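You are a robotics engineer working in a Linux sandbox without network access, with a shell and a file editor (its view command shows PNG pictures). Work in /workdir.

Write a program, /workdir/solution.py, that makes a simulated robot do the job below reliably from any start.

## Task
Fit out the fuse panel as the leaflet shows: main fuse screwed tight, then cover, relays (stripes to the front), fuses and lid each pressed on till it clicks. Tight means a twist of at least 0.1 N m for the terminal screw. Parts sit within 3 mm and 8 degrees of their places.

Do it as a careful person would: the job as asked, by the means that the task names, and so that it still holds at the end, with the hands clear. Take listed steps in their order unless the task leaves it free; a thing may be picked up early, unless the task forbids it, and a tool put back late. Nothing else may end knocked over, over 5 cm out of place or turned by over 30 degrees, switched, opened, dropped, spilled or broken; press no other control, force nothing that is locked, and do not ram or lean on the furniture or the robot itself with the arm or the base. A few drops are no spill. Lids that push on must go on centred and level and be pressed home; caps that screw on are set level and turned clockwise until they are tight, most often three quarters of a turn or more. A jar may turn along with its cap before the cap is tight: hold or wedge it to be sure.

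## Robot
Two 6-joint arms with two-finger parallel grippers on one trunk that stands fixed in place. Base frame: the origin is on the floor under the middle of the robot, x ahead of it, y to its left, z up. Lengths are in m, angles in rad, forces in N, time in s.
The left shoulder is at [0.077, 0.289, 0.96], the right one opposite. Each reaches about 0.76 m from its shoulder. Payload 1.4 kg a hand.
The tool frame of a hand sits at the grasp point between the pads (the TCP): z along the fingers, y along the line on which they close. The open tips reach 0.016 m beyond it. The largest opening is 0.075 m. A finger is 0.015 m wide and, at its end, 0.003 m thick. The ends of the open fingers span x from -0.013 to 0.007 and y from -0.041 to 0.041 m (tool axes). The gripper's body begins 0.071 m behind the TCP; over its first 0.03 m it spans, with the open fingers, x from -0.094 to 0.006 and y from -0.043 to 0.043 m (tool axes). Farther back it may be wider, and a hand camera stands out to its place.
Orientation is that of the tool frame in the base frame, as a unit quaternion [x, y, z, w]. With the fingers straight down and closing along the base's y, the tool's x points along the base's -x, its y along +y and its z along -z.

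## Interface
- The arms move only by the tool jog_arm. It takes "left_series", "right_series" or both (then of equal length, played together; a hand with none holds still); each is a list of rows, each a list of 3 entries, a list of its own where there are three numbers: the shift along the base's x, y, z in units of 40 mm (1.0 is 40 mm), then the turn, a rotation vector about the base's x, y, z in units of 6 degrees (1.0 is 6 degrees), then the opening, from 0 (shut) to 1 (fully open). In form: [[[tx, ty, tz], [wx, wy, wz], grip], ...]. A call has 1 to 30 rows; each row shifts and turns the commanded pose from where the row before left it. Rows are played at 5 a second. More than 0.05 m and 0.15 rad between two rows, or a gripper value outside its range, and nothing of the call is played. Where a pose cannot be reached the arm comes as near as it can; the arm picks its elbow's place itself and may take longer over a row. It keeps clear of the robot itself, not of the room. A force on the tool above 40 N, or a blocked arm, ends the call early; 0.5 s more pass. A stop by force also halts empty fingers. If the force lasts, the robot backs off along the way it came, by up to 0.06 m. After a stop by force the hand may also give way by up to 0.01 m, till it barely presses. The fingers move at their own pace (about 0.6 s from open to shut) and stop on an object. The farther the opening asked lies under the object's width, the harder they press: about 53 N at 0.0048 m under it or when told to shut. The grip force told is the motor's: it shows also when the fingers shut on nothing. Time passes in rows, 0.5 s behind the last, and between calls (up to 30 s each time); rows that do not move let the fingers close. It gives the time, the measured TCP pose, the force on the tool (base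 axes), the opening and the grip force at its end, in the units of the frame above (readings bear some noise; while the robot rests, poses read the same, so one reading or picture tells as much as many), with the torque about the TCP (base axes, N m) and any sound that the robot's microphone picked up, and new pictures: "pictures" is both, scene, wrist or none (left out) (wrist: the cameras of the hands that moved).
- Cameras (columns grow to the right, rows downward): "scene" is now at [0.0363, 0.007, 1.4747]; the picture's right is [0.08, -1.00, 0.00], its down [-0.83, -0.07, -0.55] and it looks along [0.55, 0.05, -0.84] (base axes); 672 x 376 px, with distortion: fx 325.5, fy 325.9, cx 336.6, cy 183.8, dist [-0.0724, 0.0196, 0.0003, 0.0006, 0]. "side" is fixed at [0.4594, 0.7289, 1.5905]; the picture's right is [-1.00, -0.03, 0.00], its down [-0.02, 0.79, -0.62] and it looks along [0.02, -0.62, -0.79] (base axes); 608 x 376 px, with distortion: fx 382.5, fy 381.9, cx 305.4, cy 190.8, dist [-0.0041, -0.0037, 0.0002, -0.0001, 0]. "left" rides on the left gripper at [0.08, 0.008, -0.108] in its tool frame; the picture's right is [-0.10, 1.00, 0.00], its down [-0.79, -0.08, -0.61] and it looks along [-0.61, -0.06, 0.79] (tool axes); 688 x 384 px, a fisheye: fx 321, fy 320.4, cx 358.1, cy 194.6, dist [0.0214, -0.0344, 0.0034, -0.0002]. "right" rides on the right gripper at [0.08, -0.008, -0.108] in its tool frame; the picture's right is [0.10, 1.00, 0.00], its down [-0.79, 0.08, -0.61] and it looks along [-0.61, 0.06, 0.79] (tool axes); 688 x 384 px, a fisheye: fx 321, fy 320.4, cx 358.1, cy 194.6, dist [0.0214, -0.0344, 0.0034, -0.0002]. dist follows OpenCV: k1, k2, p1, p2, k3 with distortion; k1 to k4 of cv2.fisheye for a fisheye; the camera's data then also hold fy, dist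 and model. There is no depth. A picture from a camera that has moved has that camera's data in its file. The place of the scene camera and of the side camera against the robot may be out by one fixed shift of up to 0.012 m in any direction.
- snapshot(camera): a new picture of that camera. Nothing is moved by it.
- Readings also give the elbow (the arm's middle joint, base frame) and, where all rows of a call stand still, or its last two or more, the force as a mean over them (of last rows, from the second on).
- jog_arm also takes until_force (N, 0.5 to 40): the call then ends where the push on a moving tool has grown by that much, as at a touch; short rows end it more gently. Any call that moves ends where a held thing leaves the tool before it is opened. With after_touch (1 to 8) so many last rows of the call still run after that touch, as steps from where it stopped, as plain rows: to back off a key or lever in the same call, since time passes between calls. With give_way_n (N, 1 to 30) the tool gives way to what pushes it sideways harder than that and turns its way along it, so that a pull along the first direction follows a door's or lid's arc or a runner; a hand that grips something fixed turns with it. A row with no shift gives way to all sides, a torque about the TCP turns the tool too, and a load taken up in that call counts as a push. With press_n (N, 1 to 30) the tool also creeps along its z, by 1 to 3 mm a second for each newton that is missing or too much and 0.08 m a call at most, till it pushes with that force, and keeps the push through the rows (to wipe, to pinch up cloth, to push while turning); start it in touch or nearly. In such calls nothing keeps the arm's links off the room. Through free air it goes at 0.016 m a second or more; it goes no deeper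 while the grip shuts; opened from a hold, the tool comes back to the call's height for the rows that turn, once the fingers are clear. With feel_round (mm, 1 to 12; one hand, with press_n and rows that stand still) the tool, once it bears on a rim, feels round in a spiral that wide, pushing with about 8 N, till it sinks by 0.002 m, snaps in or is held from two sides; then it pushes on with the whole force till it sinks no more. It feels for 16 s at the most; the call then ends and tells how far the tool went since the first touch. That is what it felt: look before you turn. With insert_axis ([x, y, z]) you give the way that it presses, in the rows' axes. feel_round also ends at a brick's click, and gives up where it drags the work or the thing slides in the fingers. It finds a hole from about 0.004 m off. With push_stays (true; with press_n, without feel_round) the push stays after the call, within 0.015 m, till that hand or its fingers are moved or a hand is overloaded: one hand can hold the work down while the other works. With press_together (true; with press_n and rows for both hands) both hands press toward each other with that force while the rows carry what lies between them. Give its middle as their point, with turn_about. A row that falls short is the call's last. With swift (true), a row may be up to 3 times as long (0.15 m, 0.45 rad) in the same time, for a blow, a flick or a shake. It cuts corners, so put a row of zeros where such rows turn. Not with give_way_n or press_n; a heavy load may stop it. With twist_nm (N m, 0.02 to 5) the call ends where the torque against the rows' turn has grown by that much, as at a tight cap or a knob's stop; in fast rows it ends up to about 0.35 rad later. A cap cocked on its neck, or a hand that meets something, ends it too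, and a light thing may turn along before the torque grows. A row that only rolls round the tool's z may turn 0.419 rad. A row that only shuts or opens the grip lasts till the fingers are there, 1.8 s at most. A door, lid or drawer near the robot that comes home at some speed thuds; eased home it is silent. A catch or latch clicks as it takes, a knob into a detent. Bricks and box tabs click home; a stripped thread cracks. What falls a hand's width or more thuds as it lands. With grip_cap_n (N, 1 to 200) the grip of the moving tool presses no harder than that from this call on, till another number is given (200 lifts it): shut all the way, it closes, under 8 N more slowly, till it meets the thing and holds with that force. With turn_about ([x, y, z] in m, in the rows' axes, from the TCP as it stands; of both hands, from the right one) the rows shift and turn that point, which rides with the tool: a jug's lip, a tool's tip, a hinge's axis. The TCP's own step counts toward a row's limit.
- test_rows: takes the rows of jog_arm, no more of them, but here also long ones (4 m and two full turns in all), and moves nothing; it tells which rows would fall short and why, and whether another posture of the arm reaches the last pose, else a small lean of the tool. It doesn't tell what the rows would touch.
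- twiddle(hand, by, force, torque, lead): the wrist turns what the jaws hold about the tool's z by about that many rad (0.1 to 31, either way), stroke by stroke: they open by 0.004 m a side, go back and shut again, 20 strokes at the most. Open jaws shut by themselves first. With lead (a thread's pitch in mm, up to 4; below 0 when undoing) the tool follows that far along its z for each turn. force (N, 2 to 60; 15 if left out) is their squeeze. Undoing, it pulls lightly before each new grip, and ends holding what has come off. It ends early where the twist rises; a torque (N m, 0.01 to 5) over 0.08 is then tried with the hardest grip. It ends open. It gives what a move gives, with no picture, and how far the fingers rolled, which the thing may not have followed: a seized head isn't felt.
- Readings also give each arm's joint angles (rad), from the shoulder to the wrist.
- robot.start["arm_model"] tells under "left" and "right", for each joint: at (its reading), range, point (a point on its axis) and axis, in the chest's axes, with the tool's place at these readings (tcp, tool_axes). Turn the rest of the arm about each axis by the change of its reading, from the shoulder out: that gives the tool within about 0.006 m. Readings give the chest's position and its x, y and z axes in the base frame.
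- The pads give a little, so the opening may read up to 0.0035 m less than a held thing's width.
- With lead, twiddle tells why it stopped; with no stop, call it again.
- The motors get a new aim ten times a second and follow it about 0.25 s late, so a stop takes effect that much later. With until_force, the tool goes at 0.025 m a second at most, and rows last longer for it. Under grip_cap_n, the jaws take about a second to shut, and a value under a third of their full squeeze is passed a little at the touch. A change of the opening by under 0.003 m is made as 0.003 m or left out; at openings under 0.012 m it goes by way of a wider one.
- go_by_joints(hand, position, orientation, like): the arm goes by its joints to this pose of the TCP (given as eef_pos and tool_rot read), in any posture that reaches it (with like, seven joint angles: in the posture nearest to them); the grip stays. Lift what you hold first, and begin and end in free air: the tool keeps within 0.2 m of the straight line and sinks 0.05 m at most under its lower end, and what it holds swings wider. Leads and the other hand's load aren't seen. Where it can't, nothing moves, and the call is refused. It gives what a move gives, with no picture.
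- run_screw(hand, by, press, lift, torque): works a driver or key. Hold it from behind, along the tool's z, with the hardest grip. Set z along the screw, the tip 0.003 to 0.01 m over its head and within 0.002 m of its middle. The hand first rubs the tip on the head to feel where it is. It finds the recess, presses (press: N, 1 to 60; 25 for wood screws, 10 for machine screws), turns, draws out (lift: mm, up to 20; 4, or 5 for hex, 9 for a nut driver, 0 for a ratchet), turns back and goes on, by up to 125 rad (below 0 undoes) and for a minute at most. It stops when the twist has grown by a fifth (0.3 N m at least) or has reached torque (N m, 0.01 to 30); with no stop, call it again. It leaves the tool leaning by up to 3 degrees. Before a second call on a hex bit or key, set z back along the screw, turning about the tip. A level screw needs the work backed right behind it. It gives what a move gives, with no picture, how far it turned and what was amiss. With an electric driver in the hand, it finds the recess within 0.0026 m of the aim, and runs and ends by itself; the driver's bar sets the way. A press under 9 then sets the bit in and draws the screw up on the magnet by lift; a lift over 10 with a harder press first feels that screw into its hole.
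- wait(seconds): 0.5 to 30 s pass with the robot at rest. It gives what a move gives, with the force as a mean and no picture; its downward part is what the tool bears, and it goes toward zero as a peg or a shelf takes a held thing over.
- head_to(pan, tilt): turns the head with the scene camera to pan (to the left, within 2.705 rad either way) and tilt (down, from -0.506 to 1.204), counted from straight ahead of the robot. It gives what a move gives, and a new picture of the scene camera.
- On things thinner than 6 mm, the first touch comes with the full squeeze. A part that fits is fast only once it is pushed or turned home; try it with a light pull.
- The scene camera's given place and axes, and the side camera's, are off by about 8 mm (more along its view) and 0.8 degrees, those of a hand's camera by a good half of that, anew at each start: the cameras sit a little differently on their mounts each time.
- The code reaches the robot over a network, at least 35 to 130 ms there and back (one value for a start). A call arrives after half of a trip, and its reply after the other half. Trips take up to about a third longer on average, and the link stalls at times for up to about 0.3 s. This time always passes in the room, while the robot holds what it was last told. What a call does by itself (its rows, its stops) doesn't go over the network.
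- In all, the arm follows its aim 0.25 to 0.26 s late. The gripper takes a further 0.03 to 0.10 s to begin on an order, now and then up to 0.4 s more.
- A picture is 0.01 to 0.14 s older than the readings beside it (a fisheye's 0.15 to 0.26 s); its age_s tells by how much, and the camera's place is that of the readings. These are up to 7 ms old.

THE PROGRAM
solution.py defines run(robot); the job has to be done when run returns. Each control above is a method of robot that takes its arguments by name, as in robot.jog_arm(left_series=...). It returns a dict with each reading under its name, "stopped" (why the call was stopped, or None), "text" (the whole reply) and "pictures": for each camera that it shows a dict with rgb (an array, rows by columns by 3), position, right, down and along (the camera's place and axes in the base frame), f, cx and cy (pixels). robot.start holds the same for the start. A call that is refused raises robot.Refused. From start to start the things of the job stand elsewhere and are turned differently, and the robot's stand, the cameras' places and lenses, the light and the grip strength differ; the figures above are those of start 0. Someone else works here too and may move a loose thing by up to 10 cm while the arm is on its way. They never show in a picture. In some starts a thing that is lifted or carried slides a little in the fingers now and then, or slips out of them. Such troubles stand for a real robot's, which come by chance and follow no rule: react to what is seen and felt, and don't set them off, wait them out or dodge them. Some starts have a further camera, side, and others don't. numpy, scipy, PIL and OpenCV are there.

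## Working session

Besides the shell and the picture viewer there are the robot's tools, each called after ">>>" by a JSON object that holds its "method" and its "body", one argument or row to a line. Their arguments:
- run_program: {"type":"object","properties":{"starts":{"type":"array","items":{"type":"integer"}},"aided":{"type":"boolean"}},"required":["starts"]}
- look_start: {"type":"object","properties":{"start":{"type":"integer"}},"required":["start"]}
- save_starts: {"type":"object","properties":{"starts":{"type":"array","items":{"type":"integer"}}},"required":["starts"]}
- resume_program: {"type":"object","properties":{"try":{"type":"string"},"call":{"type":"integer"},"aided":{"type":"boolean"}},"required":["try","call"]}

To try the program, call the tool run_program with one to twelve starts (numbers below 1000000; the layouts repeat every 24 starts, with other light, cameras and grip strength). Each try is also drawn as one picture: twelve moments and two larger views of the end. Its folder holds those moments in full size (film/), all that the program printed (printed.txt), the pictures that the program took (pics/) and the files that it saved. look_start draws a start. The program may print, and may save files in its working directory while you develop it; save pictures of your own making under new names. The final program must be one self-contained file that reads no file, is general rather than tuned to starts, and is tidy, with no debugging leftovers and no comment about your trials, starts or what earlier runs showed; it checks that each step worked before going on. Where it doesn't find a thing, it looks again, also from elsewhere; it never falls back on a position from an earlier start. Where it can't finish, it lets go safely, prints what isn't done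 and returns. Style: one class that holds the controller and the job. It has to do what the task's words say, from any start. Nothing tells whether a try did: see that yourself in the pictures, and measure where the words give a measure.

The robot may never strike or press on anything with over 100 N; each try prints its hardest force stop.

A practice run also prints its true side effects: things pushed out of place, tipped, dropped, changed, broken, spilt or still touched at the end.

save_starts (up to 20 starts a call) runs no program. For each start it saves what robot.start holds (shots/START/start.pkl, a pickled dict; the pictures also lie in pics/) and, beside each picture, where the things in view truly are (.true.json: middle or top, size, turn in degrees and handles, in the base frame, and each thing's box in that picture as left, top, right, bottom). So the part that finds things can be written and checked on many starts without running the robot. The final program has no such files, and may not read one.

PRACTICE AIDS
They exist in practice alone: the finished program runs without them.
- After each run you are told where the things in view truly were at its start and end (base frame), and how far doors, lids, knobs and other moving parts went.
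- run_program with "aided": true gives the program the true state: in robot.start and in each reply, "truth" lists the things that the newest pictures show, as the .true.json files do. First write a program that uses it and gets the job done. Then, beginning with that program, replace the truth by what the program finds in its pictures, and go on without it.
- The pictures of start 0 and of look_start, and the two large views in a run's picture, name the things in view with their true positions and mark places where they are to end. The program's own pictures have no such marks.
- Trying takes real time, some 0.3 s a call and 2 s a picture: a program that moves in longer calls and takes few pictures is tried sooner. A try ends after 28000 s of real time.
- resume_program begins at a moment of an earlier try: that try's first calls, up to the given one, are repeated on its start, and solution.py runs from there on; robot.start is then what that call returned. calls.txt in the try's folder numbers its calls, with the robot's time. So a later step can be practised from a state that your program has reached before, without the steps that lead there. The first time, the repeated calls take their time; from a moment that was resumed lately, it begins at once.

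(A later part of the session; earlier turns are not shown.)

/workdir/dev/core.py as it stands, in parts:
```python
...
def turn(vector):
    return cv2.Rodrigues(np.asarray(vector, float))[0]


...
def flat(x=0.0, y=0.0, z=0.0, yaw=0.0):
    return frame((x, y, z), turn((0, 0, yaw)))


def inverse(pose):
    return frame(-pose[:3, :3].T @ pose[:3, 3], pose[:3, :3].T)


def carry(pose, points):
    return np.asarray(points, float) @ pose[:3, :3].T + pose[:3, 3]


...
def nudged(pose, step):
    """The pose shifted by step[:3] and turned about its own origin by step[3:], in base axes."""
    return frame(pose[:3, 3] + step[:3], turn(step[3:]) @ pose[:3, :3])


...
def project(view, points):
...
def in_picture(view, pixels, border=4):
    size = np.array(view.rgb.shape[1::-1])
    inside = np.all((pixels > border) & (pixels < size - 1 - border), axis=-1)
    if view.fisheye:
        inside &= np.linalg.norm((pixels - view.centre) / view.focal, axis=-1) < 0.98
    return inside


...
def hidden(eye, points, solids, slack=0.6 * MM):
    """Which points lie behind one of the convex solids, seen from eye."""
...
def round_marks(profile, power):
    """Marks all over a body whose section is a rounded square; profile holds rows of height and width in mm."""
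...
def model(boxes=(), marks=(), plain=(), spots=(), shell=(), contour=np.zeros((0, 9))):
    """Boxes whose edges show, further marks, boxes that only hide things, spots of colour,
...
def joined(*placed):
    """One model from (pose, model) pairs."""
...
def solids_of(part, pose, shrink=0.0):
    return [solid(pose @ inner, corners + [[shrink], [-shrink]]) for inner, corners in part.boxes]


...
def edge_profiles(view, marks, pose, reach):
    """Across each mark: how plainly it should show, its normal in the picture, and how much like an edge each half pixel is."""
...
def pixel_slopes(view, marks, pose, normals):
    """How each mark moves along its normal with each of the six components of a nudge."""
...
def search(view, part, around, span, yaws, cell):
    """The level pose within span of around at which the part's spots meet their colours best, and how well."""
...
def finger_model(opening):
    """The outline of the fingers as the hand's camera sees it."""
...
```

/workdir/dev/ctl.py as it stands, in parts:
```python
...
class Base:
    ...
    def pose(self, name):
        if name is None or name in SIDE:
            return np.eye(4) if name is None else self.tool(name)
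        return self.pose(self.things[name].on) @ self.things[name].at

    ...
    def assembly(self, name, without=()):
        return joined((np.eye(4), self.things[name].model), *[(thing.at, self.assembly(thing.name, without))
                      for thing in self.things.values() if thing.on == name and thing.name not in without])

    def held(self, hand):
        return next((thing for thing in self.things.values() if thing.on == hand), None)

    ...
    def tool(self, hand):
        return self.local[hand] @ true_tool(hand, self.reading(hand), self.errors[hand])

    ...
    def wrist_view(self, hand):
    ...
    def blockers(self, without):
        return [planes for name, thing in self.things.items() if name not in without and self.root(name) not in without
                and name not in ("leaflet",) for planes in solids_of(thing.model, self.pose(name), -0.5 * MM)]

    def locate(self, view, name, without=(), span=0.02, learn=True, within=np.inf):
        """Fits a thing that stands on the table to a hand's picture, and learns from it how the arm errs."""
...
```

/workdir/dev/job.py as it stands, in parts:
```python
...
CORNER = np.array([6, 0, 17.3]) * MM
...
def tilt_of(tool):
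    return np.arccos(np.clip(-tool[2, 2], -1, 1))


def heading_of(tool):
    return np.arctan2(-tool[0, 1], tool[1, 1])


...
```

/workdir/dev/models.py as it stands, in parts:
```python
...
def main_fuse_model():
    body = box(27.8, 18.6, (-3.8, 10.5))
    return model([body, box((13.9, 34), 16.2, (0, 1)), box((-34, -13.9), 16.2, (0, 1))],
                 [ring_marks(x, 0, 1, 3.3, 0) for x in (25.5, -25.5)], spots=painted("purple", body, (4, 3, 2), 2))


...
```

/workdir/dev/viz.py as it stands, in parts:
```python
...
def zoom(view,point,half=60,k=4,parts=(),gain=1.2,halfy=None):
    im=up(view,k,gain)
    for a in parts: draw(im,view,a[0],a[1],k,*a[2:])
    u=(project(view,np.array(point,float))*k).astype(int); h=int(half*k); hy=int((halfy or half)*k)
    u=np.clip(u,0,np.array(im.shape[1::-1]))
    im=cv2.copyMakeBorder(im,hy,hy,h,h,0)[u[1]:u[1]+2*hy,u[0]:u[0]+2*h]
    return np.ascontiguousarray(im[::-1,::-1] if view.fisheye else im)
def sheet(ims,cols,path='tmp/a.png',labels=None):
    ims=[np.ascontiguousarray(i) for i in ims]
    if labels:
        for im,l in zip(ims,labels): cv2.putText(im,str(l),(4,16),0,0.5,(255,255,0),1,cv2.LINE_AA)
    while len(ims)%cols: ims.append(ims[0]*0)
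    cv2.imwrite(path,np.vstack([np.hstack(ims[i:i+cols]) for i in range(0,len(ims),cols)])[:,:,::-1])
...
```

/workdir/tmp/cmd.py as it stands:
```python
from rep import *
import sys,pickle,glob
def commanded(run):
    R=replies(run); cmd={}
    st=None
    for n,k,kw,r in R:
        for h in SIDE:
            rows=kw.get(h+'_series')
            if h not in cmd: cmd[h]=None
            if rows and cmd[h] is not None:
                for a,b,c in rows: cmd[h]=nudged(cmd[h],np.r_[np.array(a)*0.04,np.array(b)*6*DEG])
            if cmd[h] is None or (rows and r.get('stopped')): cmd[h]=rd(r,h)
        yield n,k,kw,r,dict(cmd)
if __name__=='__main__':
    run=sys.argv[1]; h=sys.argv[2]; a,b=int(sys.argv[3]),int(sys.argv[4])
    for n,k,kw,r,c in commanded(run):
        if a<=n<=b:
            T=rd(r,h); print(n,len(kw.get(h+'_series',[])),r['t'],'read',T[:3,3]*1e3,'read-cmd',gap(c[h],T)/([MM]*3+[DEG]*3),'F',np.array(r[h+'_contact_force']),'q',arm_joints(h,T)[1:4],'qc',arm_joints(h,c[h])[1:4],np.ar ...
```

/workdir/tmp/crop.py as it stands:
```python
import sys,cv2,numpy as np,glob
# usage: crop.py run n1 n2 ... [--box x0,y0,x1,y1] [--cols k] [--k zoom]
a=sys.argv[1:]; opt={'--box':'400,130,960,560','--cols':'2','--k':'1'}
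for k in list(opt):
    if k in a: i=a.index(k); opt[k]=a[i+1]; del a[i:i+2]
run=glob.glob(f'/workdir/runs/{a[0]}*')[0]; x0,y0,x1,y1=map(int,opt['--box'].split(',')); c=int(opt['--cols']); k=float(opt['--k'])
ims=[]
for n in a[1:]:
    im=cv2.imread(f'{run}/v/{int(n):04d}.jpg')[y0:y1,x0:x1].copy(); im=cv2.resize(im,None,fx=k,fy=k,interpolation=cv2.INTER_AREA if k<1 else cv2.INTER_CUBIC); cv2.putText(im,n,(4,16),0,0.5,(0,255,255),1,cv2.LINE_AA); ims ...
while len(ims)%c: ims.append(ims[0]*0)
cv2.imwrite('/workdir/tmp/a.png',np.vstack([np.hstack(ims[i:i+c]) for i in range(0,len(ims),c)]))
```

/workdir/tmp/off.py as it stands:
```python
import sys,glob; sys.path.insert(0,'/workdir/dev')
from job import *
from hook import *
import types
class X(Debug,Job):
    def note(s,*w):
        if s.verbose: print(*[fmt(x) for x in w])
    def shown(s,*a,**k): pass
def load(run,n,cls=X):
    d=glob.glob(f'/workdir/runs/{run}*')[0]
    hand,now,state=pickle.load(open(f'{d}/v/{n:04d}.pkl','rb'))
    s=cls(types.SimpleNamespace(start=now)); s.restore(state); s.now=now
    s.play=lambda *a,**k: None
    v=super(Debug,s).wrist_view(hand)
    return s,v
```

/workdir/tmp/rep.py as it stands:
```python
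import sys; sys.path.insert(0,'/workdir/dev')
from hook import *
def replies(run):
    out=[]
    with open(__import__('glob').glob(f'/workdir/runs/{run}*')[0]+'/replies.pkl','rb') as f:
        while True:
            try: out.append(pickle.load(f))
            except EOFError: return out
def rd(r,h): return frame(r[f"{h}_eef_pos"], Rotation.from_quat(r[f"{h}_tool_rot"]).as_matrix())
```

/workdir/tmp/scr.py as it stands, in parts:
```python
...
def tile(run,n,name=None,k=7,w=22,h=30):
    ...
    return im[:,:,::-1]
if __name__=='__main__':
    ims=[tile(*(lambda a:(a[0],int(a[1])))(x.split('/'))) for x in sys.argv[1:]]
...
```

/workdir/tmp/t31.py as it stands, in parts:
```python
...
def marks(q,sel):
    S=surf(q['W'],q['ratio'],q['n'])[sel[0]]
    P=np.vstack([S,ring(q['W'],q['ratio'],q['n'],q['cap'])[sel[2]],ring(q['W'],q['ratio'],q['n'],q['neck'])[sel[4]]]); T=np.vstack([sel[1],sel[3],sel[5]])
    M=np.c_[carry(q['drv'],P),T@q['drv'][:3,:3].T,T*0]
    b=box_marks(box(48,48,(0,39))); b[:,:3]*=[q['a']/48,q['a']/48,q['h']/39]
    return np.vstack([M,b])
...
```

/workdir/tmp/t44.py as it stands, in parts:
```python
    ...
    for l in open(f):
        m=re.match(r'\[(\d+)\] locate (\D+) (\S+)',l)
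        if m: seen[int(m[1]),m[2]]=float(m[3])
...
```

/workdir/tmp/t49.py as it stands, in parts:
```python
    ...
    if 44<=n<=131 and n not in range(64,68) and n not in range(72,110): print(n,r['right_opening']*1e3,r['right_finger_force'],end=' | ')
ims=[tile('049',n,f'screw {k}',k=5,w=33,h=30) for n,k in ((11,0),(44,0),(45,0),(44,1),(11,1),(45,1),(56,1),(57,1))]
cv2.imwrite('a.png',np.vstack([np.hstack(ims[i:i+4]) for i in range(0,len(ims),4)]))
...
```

View /workdir/tmp/a.png

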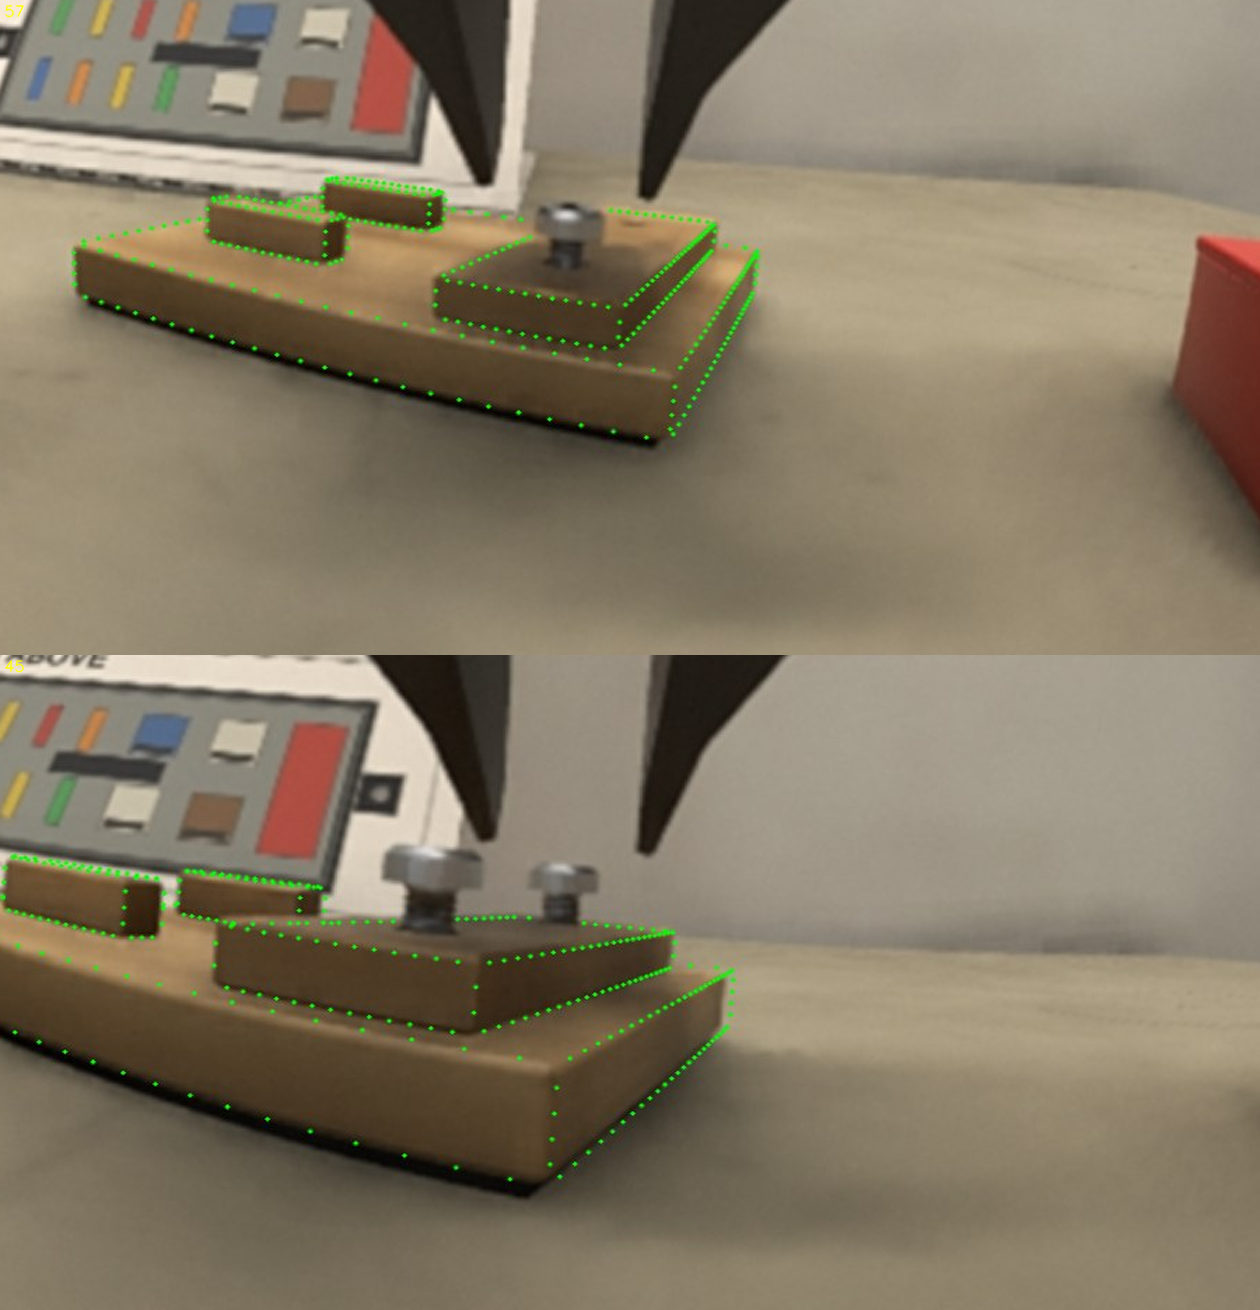

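```bash
cd /workdir/tmp && cat > t50.py <<'E'
from off import *
out=pickle.load(open(glob.glob('/workdir/runs/050*')[0]+'/out.pkl','rb'))
s,v=load('049',57); s.locate(v,'tray')
print('tool in screw frame at 57',(inverse(s.pose('screw 1'))@s.tool('right'))[:3,3]*1e3)
H=heading_of(s.tool('right')); A=turn((0,0,H))
for n,r in out[:3]:
    s.now=r; print(n,'pred',A.T@(carry(s.tool('right'),CORNER)-s.pose('screw 1')[:3,3])*1e3)
    v=super(Debug,s).wrist_view('right'); s.locate(v,'tray',learn=False)
    print(n,'seen',A.T@(carry(s.tool('right'),CORNER)-s.pose('screw 1')[:3,3])*1e3)
    if n==58: im=zoom(v,s.pose('screw 1')[:3,3],60,8,[(s.assembly('tray'),s.pose('tray')),(finger_model(v.opening),s.tool('right'))]) if 0 else None
    v.blockers=[]
    if n<60: sheet([zoom(v,s.pose('screw 1')[:3,3],70,8,[(s.assembly('tray'),s.pose('tray')),(finger_model(v.opening),s.tool('right'))],halfy=45)],1,f'a{n}.png')
cv2.imwrite('a.png',np.vstack([cv2.imread(f'a{n}.png') for n in (58,59)]))
print(s.mount['right'], s.errors['right']/np.r_[[MM]*3,[DEG]*9,[1e-3]*6])
E
python3 t50.py
```

```text
locate tray 0.65 223 [ 1.34 -0.14 -0.28] [0.05 0.07 0.14]
   shift 1.57
tool in screw frame at 57 [-10.32  -2.07  22.09]
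58 pred [ 1.00 -0.10 -1.55]
locate tray 0.66 224 [ 0.50 -1.78 -1.05] [-0.04  0.16 -0.01]
   shift 2.05
58 seen [ 0.41  1.61 -0.87]
59 pred [ 0.30  1.90 -0.87]
locate tray 0.67 228 [-0.10  0.36 -0.62] [-0.02  0.17 -0.04]
   shift 0.61
59 seen [ 0.45  1.53 -1.31]
60 pred [0.02 1.36 7.77]
locate tray 0.55 191 [0.73 0.18 1.89] [ 0.07 -0.19 -0.71]
   shift 1.82
60 seen [0.11 0.75 5.58]
[[ 0.10 -0.79 -0.60  0.08]
 [ 1.00  0.08  0.06 -0.01]
 [-0.00 -0.61  0.79 -0.10]
 [ 0.00  0.00  0.00  1.00]] [ 7.16  3.51 -4.15 -0.24 -0.43 -0.02 -0.05  0.08 -0.74  3.47 -0.02  1.37  0.00  0.97 -1.49  9.22 11.11  0.00]
```

View /workdir/tmp/a.png

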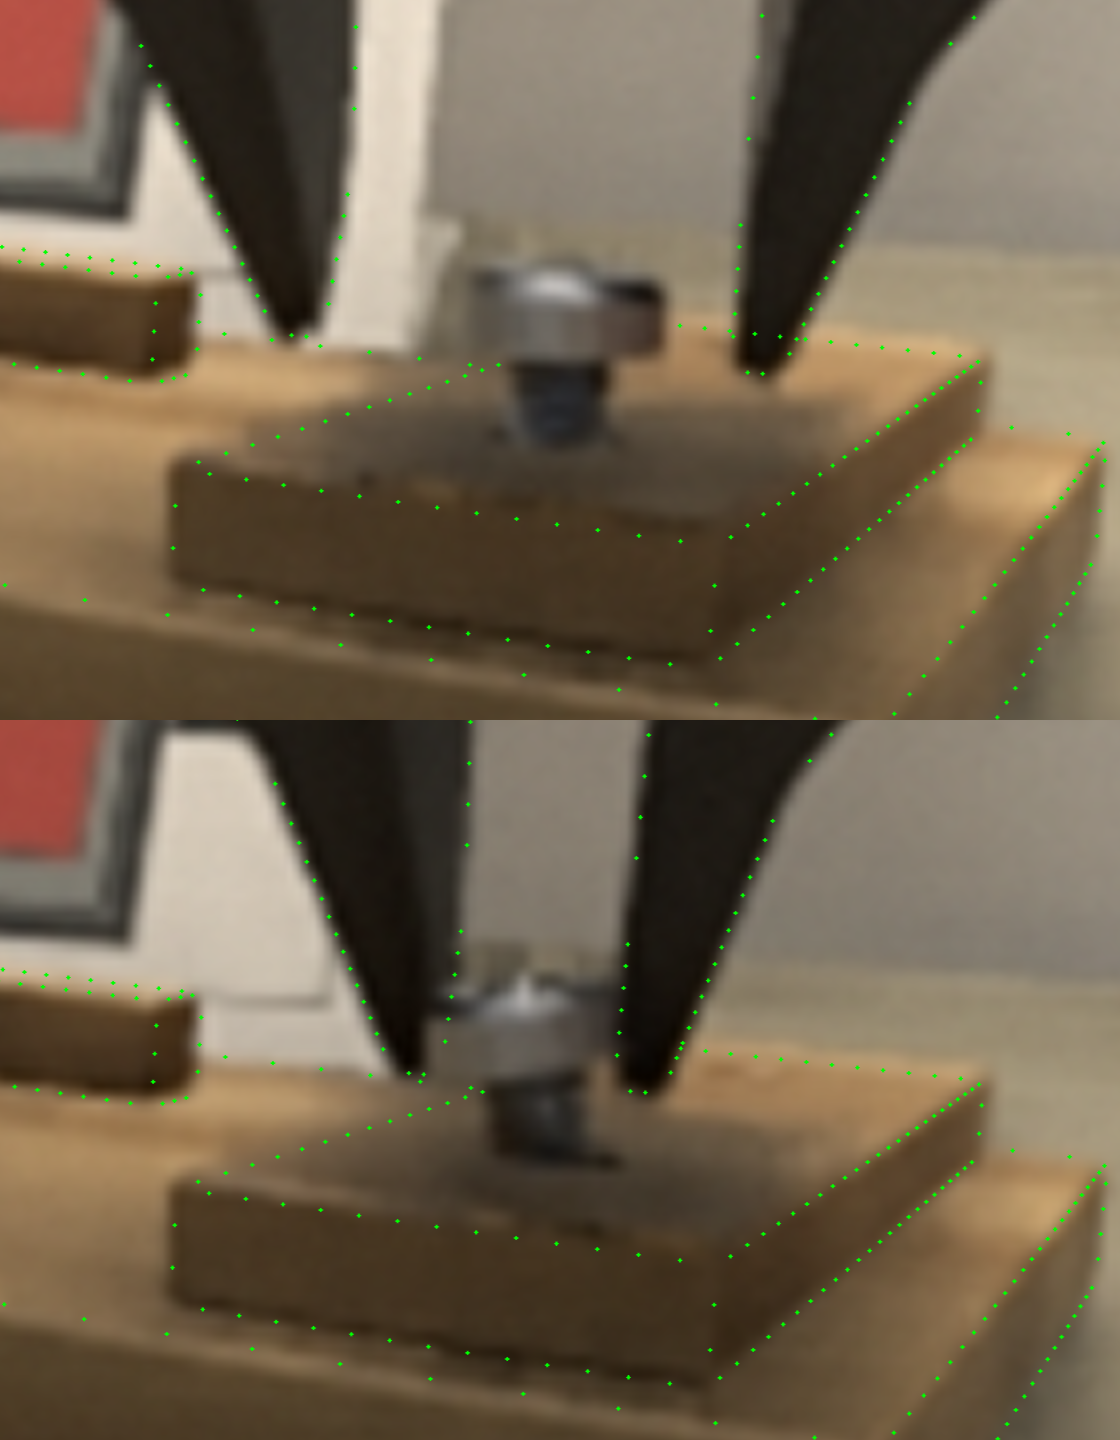

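```bash
cd /workdir/tmp && cat ../dev/measure.py; python3 - <<'E'
import json,glob,numpy as np
D=[];E=[]
for f in sorted(glob.glob('/workdir/shots/*/pics/*.true.json')):
    T=json.load(open(f)); T=T if isinstance(T,list) else T.get('things',T)
    sc=[t for t in T if t['name']=='terminal screw']; mf=[t for t in T if t['name']=='main fuse']
    if len(sc)==2: D.append(np.linalg.norm(np.subtract(sc[0]['centre'],sc[1]['centre'])))
    if len(sc)==2 and mf: E.append(np.linalg.norm((np.add(sc[0]['centre'],sc[1]['centre'])/2-mf[0]['centre'])[:2]))
print(len(D),np.mean(D),np.mean(E) if E else 0)
print({t['name']:t['size'] for f in glob.glob('/workdir/shots/*/pics/*.true.json') for t in json.load(open(f))} if isinstance(json.load(open(f)),list) else json.load(open(f)).keys())
E
```

```text
import sys; sys.path.insert(0,'/workdir/dev')
from viz import *
np.set_printoptions(linewidth=200,suppress=True,precision=2)
def load(run,tag):
    L=pickle.load(open(f'/workdir/runs/{run}/log.pkl','rb'))
    out=[]
    for r in L:
        if r['tag'] in tag.split(',') and r.get('pictures'):
            v=make_view(r['pictures'][r['hand']]); v.hand=r['hand']; v.r=r
            v.read=frame(r[v.hand+'_eef_pos'],Rotation.from_quat(r[v.hand+'_tool_rot']).as_matrix())
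            v.pose0=v.pose.copy()
            out.append(v)
    return out
def finger_block(v):
    # rough occluder for shut fingers and body in tool frame
    T=v.pose@inverse(inverse(v.read)@v.pose0)
    return [solid(T,box((-60,8),(-6,6),(-10,18))),solid(T,box((-60,8),(-16,16),(-30,-10))),solid(T,box((-90,10),(-30,30),(-80,-30))),solid(T,box((-90,15),(-60,60),(-120,-62)))]
def bundle(views,poses,f,p,free,reaches=(4,3,2,2,1.5,1.5),doubt=(10e-3,0.05),verbose=True):
    """views fixed, poses[i] object pose for view i; f(p)->model"""
    p=dict(p); poses=[x.copy() for x in poses]; n=len(free)
    for reach in reaches:
        M=f(p); D=[]
        for k in free:
            q=dict(p); q[k]+=1e-4; m2=f(q).marks
            D.append((m2[:,:3]-M.marks[:,:3])/1e-4 if len(m2)==len(M.marks) else M.marks[:,:3]*0)
        D=np.array(D).reshape(n,len(M.marks),3)
        rows=[]
        for i,(v,P) in enumerate(zip(views,poses)):
            pts=carry(P,M.marks[:,:3]); sh=in_picture(v,project(v,pts))
            sh[sh]=~hidden(v.pose[:3,3],pts[sh],solids_of(M,P,0.1*MM)+finger_block(v))
            marks=M.marks[sh]
            if len(marks)<5: continue
            _,normals,offsets,strength=edge_profiles(v,marks,P,int(np.ceil(reach)))
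            peaks=(strength[:,1:-1]>=strength[:,:-2])&(strength[:,1:-1]>strength[:,2:])
            liking=peaks*np.sqrt(strength[:,1:-1])*np.exp(-0.5*(offsets[1:-1]/(0.8*reach))**2)
            best,r=liking.argmax(1)+1,np.arange(len(marks))
            b,t,a=(strength[r,best+k] for k in(-1,0,1))
            found=offsets[best]+0.25*(b-a)/np.minimum(b-2*t+a,-1e-9)
            trust=peaks.any(1)*np.clip((t-0.03)/0.12,0,1)
            sl=pixel_slopes(v,marks,P,normals)
            J=np.zeros((len(marks),n+6*len(views))); J[:,n+6*i:n+6*i+6]=sl
            J[:,:n]=np.einsum('kmj,mj->mk',D[:,sh]@P[:3,:3].T,sl[:,:3])
            rows.append((J,found,trust))
        J=np.vstack([r[0] for r in rows]); found=np.concatenate([r[1] for r in rows]); trust=np.concatenate([r[2] for r in rows])
        reg=np.r_[[1/2.0**2]*n,np.tile(np.r_[[1/doubt[0]**2]*3,[1/doubt[1]**2]*3],len(views))]
        step=np.zeros(J.shape[1])
        for w in(reach,reach/2,reach/3,reach/3):
            W=trust/(1+((found-J@step)/w)**2)**2
            H=J.T@(J*W[:,None])+np.diag(reg); step=np.linalg.solve(H,J.T@(W*found))
        for k,d in zip(free,step): p[k]+=d
        poses=[nudged(P,step[n+6*i:n+6*i+6]) for i,P in enumerate(poses)]
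    e=found-J@step; good=(trust>0.15)&(np.abs(e)<0.8)
    sd=np.sqrt(np.diag(np.linalg.inv(H)))[:n]*0.4
    if verbose:
        print('match',round(good.mean(),2),'rms',round(np.sqrt((e[good]**2).mean()),2))
        print(', '.join(f'{k}={p[k]:.2f}({s:.2f})' for k,s in zip(free,sd)))
    return p,poses
32 0.04407916188142788 0.05796324413069966
dict_keys(['time_s', 'things'])
```

```bash
cd /workdir/tmp && cat > bun2.py <<'E'
from off import *
import re
def gather(root,ok=lambda s:True,runs='0[2-4]*',limit=6):
  views=[];poses=[]
  for f in sorted(glob.glob(f'../runs/{runs}/dbg.txt')):
    run=f.split('/')[2]; seen={}
    for l in open(f):
        m=re.match(r'\[(\d+)\] locate '+root+r' (\S+)',l)
        if m: seen[int(m[1])]=max(seen.get(int(m[1]),0),float(m[2]))
    for n,q in list(seen.items())[:limit]:
        if q<0.5: continue
        try: s,v=load(run,n)
        except Exception as e: continue
        if not ok(s): continue
        s.verbose=False
        if not s.locate(v,root,[],span=0.05): continue
        v.others=s.blockers([root]); v.s=s; v.tag=(run,n)
        views.append(v); poses.append(s.pose(root))
  return views,poses
def allmarks(part): return np.vstack([part.marks,part.contour*np.repeat([1,1,0],3)])
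def vis(view,part,pose):
    rings=part.contour.reshape(-1,ROUND,9)
    facing=((rings[...,:3]-carry(inverse(pose),view.pose[:3,3]))*rings[...,6:]).sum(2)>0
    sh=np.r_[np.ones(len(part.marks),bool),(facing!=np.roll(facing,1,1)).ravel()]
    pts=carry(pose,allmarks(part)[:,:3]); sh&=in_picture(view,project(view,pts))
    sh[sh]=~hidden(view.pose[:3,3],pts[sh],solids_of(part,pose,0.1*MM)+list(view.blockers)+view.others)
    return sh
def bundle(views,poses,f,p,free,reaches=(4,3,2,2,1.5,1.5,1.5),doubt=(5e-3,0.01),boost=1):
    p=dict(p); P0=[x.copy() for x in poses]; poses=[x.copy() for x in poses]; n=len(free)
    for reach in reaches:
        rows=[]
        for i,(v,P) in enumerate(zip(views,poses)):
            M=f(p,v); A=allmarks(M); sh=vis(v,M,P); marks=A[sh]; D=[]
            for k in free:
                m2=allmarks(f({**p,k:p[k]+1e-4},v)); D.append((m2[sh,:3]-marks[:,:3])/1e-4 if len(m2)==len(A) else marks[:,:3]*0)
            D=np.array(D).reshape(n,len(marks),3)
            _,normals,offsets,strength=edge_profiles(v,marks,P,int(np.ceil(reach)))
            peaks=(strength[:,1:-1]>=strength[:,:-2])&(strength[:,1:-1]>strength[:,2:])
            liking=peaks*np.sqrt(strength[:,1:-1])*np.exp(-0.5*(offsets[1:-1]/(0.8*reach))**2)
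            best,r=liking.argmax(1)+1,np.arange(len(marks))
            b,t,a=(strength[r,best+k] for k in(-1,0,1))
            found=offsets[best]+0.25*(b-a)/np.minimum(b-2*t+a,-1e-9)
            trust=peaks.any(1)*np.clip((t-0.03)/0.12,0,1)*np.where(np.nonzero(sh)[0]>=len(M.marks),boost,1)
            sl=pixel_slopes(v,marks,P,normals)
            J=np.zeros((len(marks),n+6*len(views))); J[:,n+6*i:n+6*i+6]=sl
            J[:,:n]=np.einsum('kmj,mj->mk',D@P[:3,:3].T,sl[:,:3])
            rows.append((J,found,trust))
        J=np.vstack([r[0] for r in rows]); found=np.concatenate([r[1] for r in rows]); trust=np.concatenate([r[2] for r in rows])
        reg=np.r_[[1/2.0**2]*n,np.tile(np.r_[[1/doubt[0]**2]*3,[1/doubt[1]**2]*3],len(views))]
        step=np.zeros(J.shape[1])
        for w in(reach,reach/2,reach/3,reach/3):
            W=trust/(1+((found-J@step)/w)**2)**2
            H=J.T@(J*W[:,None])+np.diag(reg); step=np.linalg.solve(H,J.T@(W*found))
        for k,d in zip(free,step): p[k]+=d
        poses=[nudged(P,step[n+6*i:n+6*i+6]) for i,P in enumerate(poses)]
    e=found-J@step; good=(trust>0.15)&(np.abs(e)<0.8)
    sd=np.sqrt(np.diag(np.linalg.inv(H)))[:n]*0.4
    print('match',round(good.mean(),2),'rms',round(np.sqrt((e[good]**2).mean()),2))
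    print(', '.join(f'{k}={p[k]:.2f}({s:.2f})' for k,s in zip(free,sd)))
    return p,poses
if __name__=='__main__':
  views,poses=gather('tray',lambda s:not any(s.held(h) for h in SIDE) and s.things['screw 1'].on=='tray',runs='0[34]*',limit=7)
  views,poses=zip(*[(v,P) for v,P in zip(views,poses) if v.tag[0][:3] not in ('045','046','047','043','042')])
  print([v.tag for v in views])
  def screw(p):
      head=round_marks(((0.3,p['hd']),(3.4,p['hd'])),2); shank=round_marks(((-5,p['sd']),(-0.4,p['sd'])),2)
      return model(plain=[box(7,7,(0,4)),box(3,3,(-11,0))],contour=np.vstack([*head,*shank])[:,:9])
  def f(p,v):
    g=lambda *k: tuple(p[x] for x in k)
    board=box(g('x0','x1'),g('y0','y1'),g('z0','z1'))
    rests=[box(x,p['rw'],(p['z1'],p['z3'])) for x in (g('r0','r1'),(-p['r1'],-p['r0']))]
    T=v.s.things
    return joined((np.eye(4),model([board,box(g('b0','b1'),g('s0','s1'),g('z1','z2')),*rests])),*[(flat(0,0,20*MM),main_fuse_model())]*(T['main fuse'].on=='tray'),
       *[(flat(x*MM,-58*MM,23.5*MM),screw(p)) for k,x in enumerate((22,-22)) if T[f'screw {k}'].on=='tray'])
  p=dict(x0=-45.5,x1=45.5,y0=-82,y1=29,z0=2.3,z1=12,z2=18,z3=20,b0=-40,b1=40,s0=-72,s1=-44,rw=28,r0=16,r1=24,hd=11,sd=5.2)
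  p,P2=bundle(views,poses,f,p,list(p),boost=6,reaches=(5,4,3,3,2,2,2,1.5,1.5))
  for v,a,b in zip(views,poses,P2):
      A=turn((0,0,heading_of(v.s.tool(v.hand)))); print(v.tag,f'{tilt_of(v.s.tool(v.hand))/DEG:.0f}',A.T@(carry(b,(0,-0.058,0.02))-carry(a,(0,-0.058,0.02)))*1e3,gap(a,b)[3:]/DEG)
  sheet([zoom(v,carry(P,(0,-0.035,0.015)),160,4,[(f(p,v),P)],halfy=80) for v,P in list(zip(views,P2))[-3:] ],1,'a.png')
E
time python3 bun2.py
```

```text
[('038_start38', 11), ('038_start38', 12), ('038_start38', 13), ('038_start38', 22), ('038_start38', 27), ('044_start43', 11), ('044_start43', 12), ('044_start43', 13), ('044_start43', 39), ('044_start43', 40), ('044_start43', 51), ('044_start43', 52), ('048_start25', 11), ('048_start25', 13), ('048_start25', 15), ('048_start25', 20), ('049_start25', 11), ('049_start25', 12), ('049_start25', 13), ('049_start25', 44), ('049_start25', 45), ('049_start25', 56), ('049_start25', 57)]
match 0.73 rms 0.35
x0=-46.20(0.03), x1=42.83(0.09), y0=-81.19(0.02), y1=28.03(0.06), z0=2.93(0.03), z1=12.16(0.02), z2=18.27(0.02), z3=19.22(0.02), b0=-39.84(0.03), b1=40.68(0.09), s0=-71.80(0.02), s1=-43.97(0.02), rw=27.27(0.05), r0=15.90(0.03), r1=24.11(0.03), hd=10.70(0.01), sd=5.21(0.01)
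('038_start38', 11) 25 [ 1.30  0.29 -2.49] [ 0.03 -1.58 -0.38]
('038_start38', 12) 30 [-1.34  0.33  1.36] [-0.13  0.46 -0.48]
('038_start38', 13) 31 [-0.92  0.22  0.74] [ 0.13  0.27 -0.20]
('038_start38', 22) 30 [-0.63 -0.67  0.66] [ 0.62 -0.51  0.08]
('038_start38', 27) 25 [-0.55 -0.41 -1.99] [ 2.56 -1.02  0.02]
('044_start43', 11) 25 [-2.14 -0.42  1.53] [-0.02 -0.05 -0.18]
('044_start43', 12) 57 [-1.53  0.12  0.50] [-0.03  0.02 -0.49]
('044_start43', 13) 57 [-2.79  0.15  0.71] [-0.01 -0.03  0.14]
('044_start43', 39) 50 [-1.30 -0.92  0.54] [ 0.10 -0.27 -0.19]
('044_start43', 40) 50 [-2.04 -1.18  0.55] [ 0.34 -0.16 -0.17]
('044_start43', 51) 45 [-2.13 -0.82  1.08] [ 0.22 -0.13 -0.12]
('044_start43', 52) 45 [-1.98 -0.59  0.42] [0.18 0.04 0.14]
('048_start25', 11) 31 [-1.99 -0.36  1.40] [-0.09 -0.27 -0.20]
('048_start25', 13) 57 [-1.02 -0.27  0.12] [ 0.03 -0.30 -0.34]
('048_start25', 15) 58 [-0.70 -0.28 -0.15] [ 0.26 -0.04  0.06]
('048_start25', 20) 60 [-0.72 -0.18 -0.16] [ 0.24 -0.11 -0.33]
('049_start25', 11) 31 [-2.00 -0.34  1.37] [-0.03 -0.24 -0.23]
('049_start25', 12) 59 [-1.10 -0.14  0.11] [ 0.01 -0.17 -0.40]
('049_start25', 13) 59 [-0.55 -0.17 -0.24] [0.26 0.10 0.23]
('049_start25', 44) 60 [-1.85 -1.21  0.57] [-0.02 -0.10 -0.03]
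('049_start25', 45) 60 [-1.12 -0.30 -0.28] [0.26 0.21 0.58]
('049_start25', 56) 50 [-0.78 -0.92  0.84] [-0.01 -0.23 -0.07]
('049_start25', 57) 50 [-2.19 -0.53  0.52] [-0.01 -0.30 -0.26]
real	0m39.119s
user	0m39.683s
sys	0m0.829s
```

```bash
cd /workdir; for r in 044 046 049; do python3 - $r <<'E'
import sys,re,glob
p=None
for l in open(glob.glob(f'/workdir/runs/{sys.argv[1]}*')[0]+'/dbg.txt'):
    m=re.search(r'CHECKPOINT (\S+) call (\d+) t (\S+) real (\S+)',l)
    if m:
        c=(m[1],int(m[2]),float(m[3]),float(m[4]))
        if p: print(f'{p[0]}:{c[1]-p[1]}c/{c[2]-p[2]:.0f}s/{c[3]-p[3]:.0f}r({(c[3]-p[3])/max(c[2]-p[2],.1):.1f})',end='  ')
        p=c
print('\n')
E
done; awk -F'[][]' '$2>=148 && $2<=153' runs/049*/dbg.txt | cut -c1-150; cd tmp; python3 cmd.py 049 right 148 154 | cut -c1-60; nproc; top -bn1 | head -12
```

```text
s1:32c/87s/171r(2.0)  s2:12c/18s/61r(3.4)  s3:12c/20s/61r(3.0)  s4:28c/98s/216r(2.2)  

s2:12c/20s/64r(3.1)  s3:12c/20s/56r(2.8)  s4:41c/105s/341r(3.2)  s5:32c/80s/285r(3.6)  s7:7c/15s/46r(3.1)  s8:15c/25s/75r(3.0)  s9:26c/80s/207r(2.6)  s10:15c/30s/78r(2.6)  s11:13c/24s/71r(2.9)  s12:15c/29s/83r(2.9)  s13:16c/32s/87r(2.7)  s14:14c/23s/70r(3.0)  s15:17c/40s/101r(2.5)  s16:16c/31s/69r(2.2)  s17:14c/25s/53r(2.1)  s18:13c/20s/46r(2.3)  s19:15c/27s/65r(2.4)  s20:13c/23s/68r(3.0)  s21:16c/36s/107r(3.0)  

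s1:37c/106s/239r(2.3)  s2:12c/23s/79r(3.4)  s3:76c/181s/833r(4.6)  s4:66c/206s/1086r(5.3)  s5:60c/187s/874r(4.7)  s6:7c/16s/60r(3.8)  s7:15c/24s/106r(4.4)  s8:15c/30s/134r(4.5)  s9:14c/23s/102r(4.4)  s10:14c/25s/108r(4.4)  s11:41c/99s/301r(3.0)  

[148] locate panel 0.77 286 [0.01 0.03 0.18] [-0.10  0.13  0.09]
[148]    shift 0.58
[148] fit driver 0.78 94 [-0.15 -0.05 -0.03 -0.03  0.15 -0.00]
[148] hover 3 [1.76 0.52 0.19] tilt 50.84 []
[148] rise 3.80 0.92 []
[149] off seat [-0.86  1.36 -4.20] [ -0.03  -0.17 -29.39] F [-3.20 -2.20  5.50] 377.60
[149] turned 98.00 twist 0.0594 -4.20
[150] locate panel 0.77 295 [0.73 0.53 0.42] [-0.04  0.03 -0.03]
[150]    shift 1.05
[150] fit driver 0.78 95 [-0.34 -0.09 -0.04 -0.08  0.05  0.02]
[150] hover 4 [-0.73 -0.07  0.15] tilt 50.89 []
[150] rise 3.80 0.90 []
[151] off seat [-1.20  0.36 -4.00] [ -0.20   0.19 -29.53] F [-2.90 -1.80  4.30] 383.60
[151] turned 98.00 twist 0.0180 -4.00
[152] locate panel 0.80 306 [ 0.04  0.47 -0.30] [-0.10  0.11  0.03]
[152]    shift 0.73
[152] fit driver 0.78 95 [-0.54 -0.11 -0.01 -0.09  0.31 -0.00]
[152] hover 5 [ 0.15 -0.53  0.83] tilt 51.21 []
[152] rise 3.60 0.91 []
[153] off seat [-0.69 -0.07 -3.31] [ -0.12  -0.07 -29.58] F [-3.00 -2.20  4.00] 389.50
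[153] turned 98.00 twist 0.0179 -3.31
148 11 374.3 read [643.10 -97.40 878.50] read-cmd [ 4.38 -2.
149 11 377.6 read [638.70 -95.80 872.00] read-cmd [12.32 -1.
150 11 380.4 read [641.60 -97.90 878.10] read-cmd [ 3.68 -2.
151 11 383.6 read [639.50 -96.50 872.00] read-cmd [12.95 -2.
152 11 386.4 read [642.00 -97.70 877.80] read-cmd [ 3.68 -2.
153 11 389.5 read [639.20 -97.00 871.80] read-cmd [12.82 -2.
154 11 392.3 read [642.70 -97.40 875.90] read-cmd [ 4.54 -3.
2
top - 10:54:50 up 13:38,  0 users,  load average: 0.24, 0.11, 0.04
Tasks: 80 total, 1 running, 79 sleep, 0 d-sleep, 0 stopped, 0 zombie
%Cpu(s):  0.0 us,  0.0 sy,  0.0 ni,100.0 id,  0.0 wa,  0.0 hi,  0.0 si,  0.0 st 
MiB Mem :   3984.7 total,   3462.5 free,    374.9 used,    377.4 buff/cache     
MiB Swap:      0.0 total,      0.0 free,      0.0 used.   3609.8 avail Mem 

  PID USER      PR  NI    VIRT    RES    SHR S  %CPU  %MEM     TIME+ COMMAND
  440 root      20   0   22820  17136   5556 S   4.9   0.4   5:33.10 python3.13
    1 root      10 -10   68216  14344   9916 S   0.0   0.4   2:12.97 process_a+
    2 root      20   0       0      0      0 S   0.0   0.0   0:00.01 kthreadd
    3 root      20   0       0      0      0 S   0.0   0.0   0:00.00 pool_work+
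    4 root       0 -20       0      0      0 I   0.0   0.0   0:00.00 kworker/R+
```

```bash
cd /workdir && awk -F'[][]' '($2>=14 && $2<=42) || ($2>=322 && $2<=342)' runs/049*/dbg.txt | grep -v "travel\|survey" | cut -c1-250 | awk '/fit main fuse/ {c++; if (c%4!=1) next} {print}' | grep -v "   shift"; python3 tmp/crop.py 049 18 20 23 331 332 333 --box 300,150,1100,700 --cols 3 --k 0.58 && echo ok
```

```text
[15] gently t 42.90 tip [ 151.14 -175.61   -3.81] F [1.13 0.18 0.63] M [ 0.01  0.01 -0.05] open 32.60 7.20
[16] shut t 44.20 tip [ 150.28 -174.64   -4.23] F [-0.14 -0.13  1.12] M [ 0.01 -0.03  0.03] open 31.90 49.00
[16] hold main fuse [0.79 0.35 0.16] [ 0.09 -0.07 -0.08]
[18] locate panel 0.44 133 [-1.56  0.11  0.64] [ 0.29 -0.13  0.24]
[19] locate panel 0.43 129 [-1.26  0.22  0.66] [ 0.30 -0.15  0.20]
[20] locate panel 0.42 123 [-1.42  0.24  1.15] [ 0.47 -0.10  0.23]
[20] TROUBLE laying the main fuse the panel does not show where it should 
[22] locate panel 0.43 138 [-1.93  1.16  0.45] [ 0.14 -0.10  0.20]
[23] locate panel 0.45 152 [-1.80  1.09  0.51] [ 0.12 -0.13  0.18]
[23] fit main fuse 0.43 61 [-0.07  0.11 -0.21  0.00 -0.01 -0.00]
[23] fit main fuse 0.57 77 [ 2.38  2.80  0.04  1.70 -1.60 -0.01]
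[23] fit main fuse 0.26 41 [ -3.59  -2.78  -1.40 -13.82  14.01   0.03]
[23] SLID [0.81 3.60 0.23] [ 2.33 -0.56 -0.01]
[24] off seat [ 1.94  0.34 -0.05] [ 0.35 -0.53 -0.06] F [-2.10 -1.20  3.10] 62.40
[28] locate panel 0.64 377 [  3.89 -13.78   3.38] [-2.00 -1.31 -0.41]
[29] locate panel 0.64 362 [-0.55 -0.22 -0.20] [-0.05 -0.20 -0.12]
[30] locate panel 0.59 221 [-1.28 -1.28 -0.53] [-0.20  0.36  0.15]
[31] locate panel 0.67 397 [-0.66  1.51  0.32] [ 0.04 -0.02  0.06]
[32] locate panel 0.89 395 [-1.32 -1.83  0.02] [-0.13 -0.04 -0.23]
[32] fit main fuse 0.87 160 [ 1.26 -2.94 -0.19  0.02 -0.26 -0.96]
[32] pick main fuse right tilt 35.00 heading 28.99 margin 0.52
[34] locate panel 0.90 404 [-0.46  0.42 -0.65] [-0.01 -0.00  0.04]
[34] fit main fuse 0.50 66 [ 0.22  2.58 -0.00  0.08  1.45  6.89]
[35] locate panel 0.88 388 [-0.65  1.28 -0.40] [-0.07 -0.05  0.13]
[35] fit main fuse 0.43 57 [ 0.64 -1.37 -0.03 -0.05 -0.26  8.55]
[37] shut t 106.50 tip [  4.06 -48.09   9.52] F [-3.51 -1.45  0.42] M [-0.01 -0.03  0.01] open 18.00 50.30
[37] hold main fuse [-0.35 -0.75  0.02] [-0.01 -0.09  0.07]
[39] locate panel 0.91 382 [-0.23 -2.08 -1.76] [-0.06  0.03 -0.06]
[39] SLID [-0.13 -0.15  0.23] [-0.01  0.96  0.08]
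[39] off seat [-1.46  3.91 27.40] [-0.18  0.90  0.44] F [1.70 0.80 0.20] 110.00
[40] locate panel 0.86 319 [ 1.93 -2.24  0.24] [ 0.06 -0.07 -0.17]
[40] fit main fuse 0.82 81 [ 0.03  0.01  0.02  0.00 -0.00  0.00]
[40] off seat [-0.58  1.06  7.51] [-0.07 -0.10 -0.08] F [2.80 1.60 0.80] 111.90
[41] locate panel 0.82 304 [-0.27 -1.53 -1.66] [0.02 0.04 0.04]
[41] off seat [ 1.40 -0.11  0.05] [ 0.17 -0.06 -0.09] F [-0.30  0.50  6.40] 114.20
[41] peck [0.00 0.00] [0.00 0.00] [ 1.40 -0.11  0.05] 
[42]    << jog_arm 115.80  right hand out of reach, approached as far as the arm can: row 1 (row 1: the arm can't take that pose from this posture; short by 0.0 m and 0.052 rad)
[322] ===== 11 a brown relay 831.70 cpu 105.44
[322] CHECKPOINT s11 call 322 t 831.70 real 3647.15
[322] pick relay 11 right tilt 20.00 heading 35.81 margin 0.91
[323] locate relay rack 0.86 268 [-1.38 -0.23 -0.67] [-0.02 -0.02  0.68]
[324] locate relay rack 0.80 240 [ 0.60 -1.78 -0.81] [-0.04 -0.07 -0.24]
[326] shut t 846.30 tip [-119.00 -275.46   11.52] F [-0.42  0.51  0.25] M [-0.03  0.02 -0.01] open 27.10 50.10
[326] hold relay 11 [ 0.17 -0.26 -0.31] [-0.11 -0.14 -0.20]
[328] fit relay 11 0.84 73 [-0.17 -0.11 -0.26 -0.06 -0.00 -0.00]
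[328] fit relay 11 0.74 63 [-0.19  1.50  0.67  3.42 -0.01 -0.01]
[329]    << jog_arm 853.80 stopped in row 7 (right hand): the force on the tool changed by as much as was asked; the commanded pose now lies on the row's line, as far along as the tool got stopped in row 7 (right hand): the force on the tool changed 
[329] off seat [ 0.56  0.04 -0.17] [0.19 0.03 0.07] F [-4.00  0.80  0.70] 853.80
[332] locate relay 11 0.90 116 [-0.20  0.65 -0.19] [-0.00 -0.00  0.78]
[332] pick relay 11 right tilt 30.00 heading 65.20 margin 0.67
[333] locate relay 11 0.41 24 [ 31.78 -23.47  -0.21] [ 0.01  0.02 62.29]
[334] locate relay 11 0.32 19 [ 35.44 -20.00  -0.17] [ 0.01  0.01 61.77]
[335] locate relay 11 0.34 20 [ 29.60 -25.43  -0.26] [ 0.01  0.02 61.80]
[335] TROUBLE a brown relay the relay 11 does not show where it should 
[339] locate relay 11 0.90 116 [-0.58  1.08 -0.29] [ 0.00 -0.00  0.25]
[339] pick relay 11 right tilt 30.00 heading 65.45 margin 0.67
[340] locate relay 11 0.45 27 [ 33.05 -26.72  -0.19] [ 0.01  0.02 61.40]
[341] locate relay 11 0.40 24 [ 33.10 -26.59  -0.20] [ 0.01  0.02 61.32]
[342] locate relay 11 0.65 13 [ 33.98 -20.13  -0.00] [ 0.00  0.00 35.02]
[342] TROUBLE a brown relay the relay 11 does not show where it should [ WARN:0@0.054] global loadsave.cpp:275 findDecoder imread_('/workdir/runs/049_start25/v/0331.jpg'): can't open/read file: check file path/integrity
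Traceback (most recent call last):
  File "/workdir/tmp/crop.py", line 9, in <module>
    im=cv2.imread(f'{run}/v/{int(n):04d}.jpg')[y0:y1,x0:x1].copy(); im=cv2.resize(im,None,fx=k,fy=k,interpolation=cv2.INTER_AREA if k<1 else cv2.INTER_CUBIC); cv2.putText(im,n,(4,16),0,0.5,(0,255,255),1,cv2.LINE_AA); ims.append(im)
       ~~~~~~~~~~~~~~~~~~~~~~~~~~~~~~~~~~~~~~~^^^^^^^^^^^^^
TypeError: 'NoneType' object is not subscriptable
```

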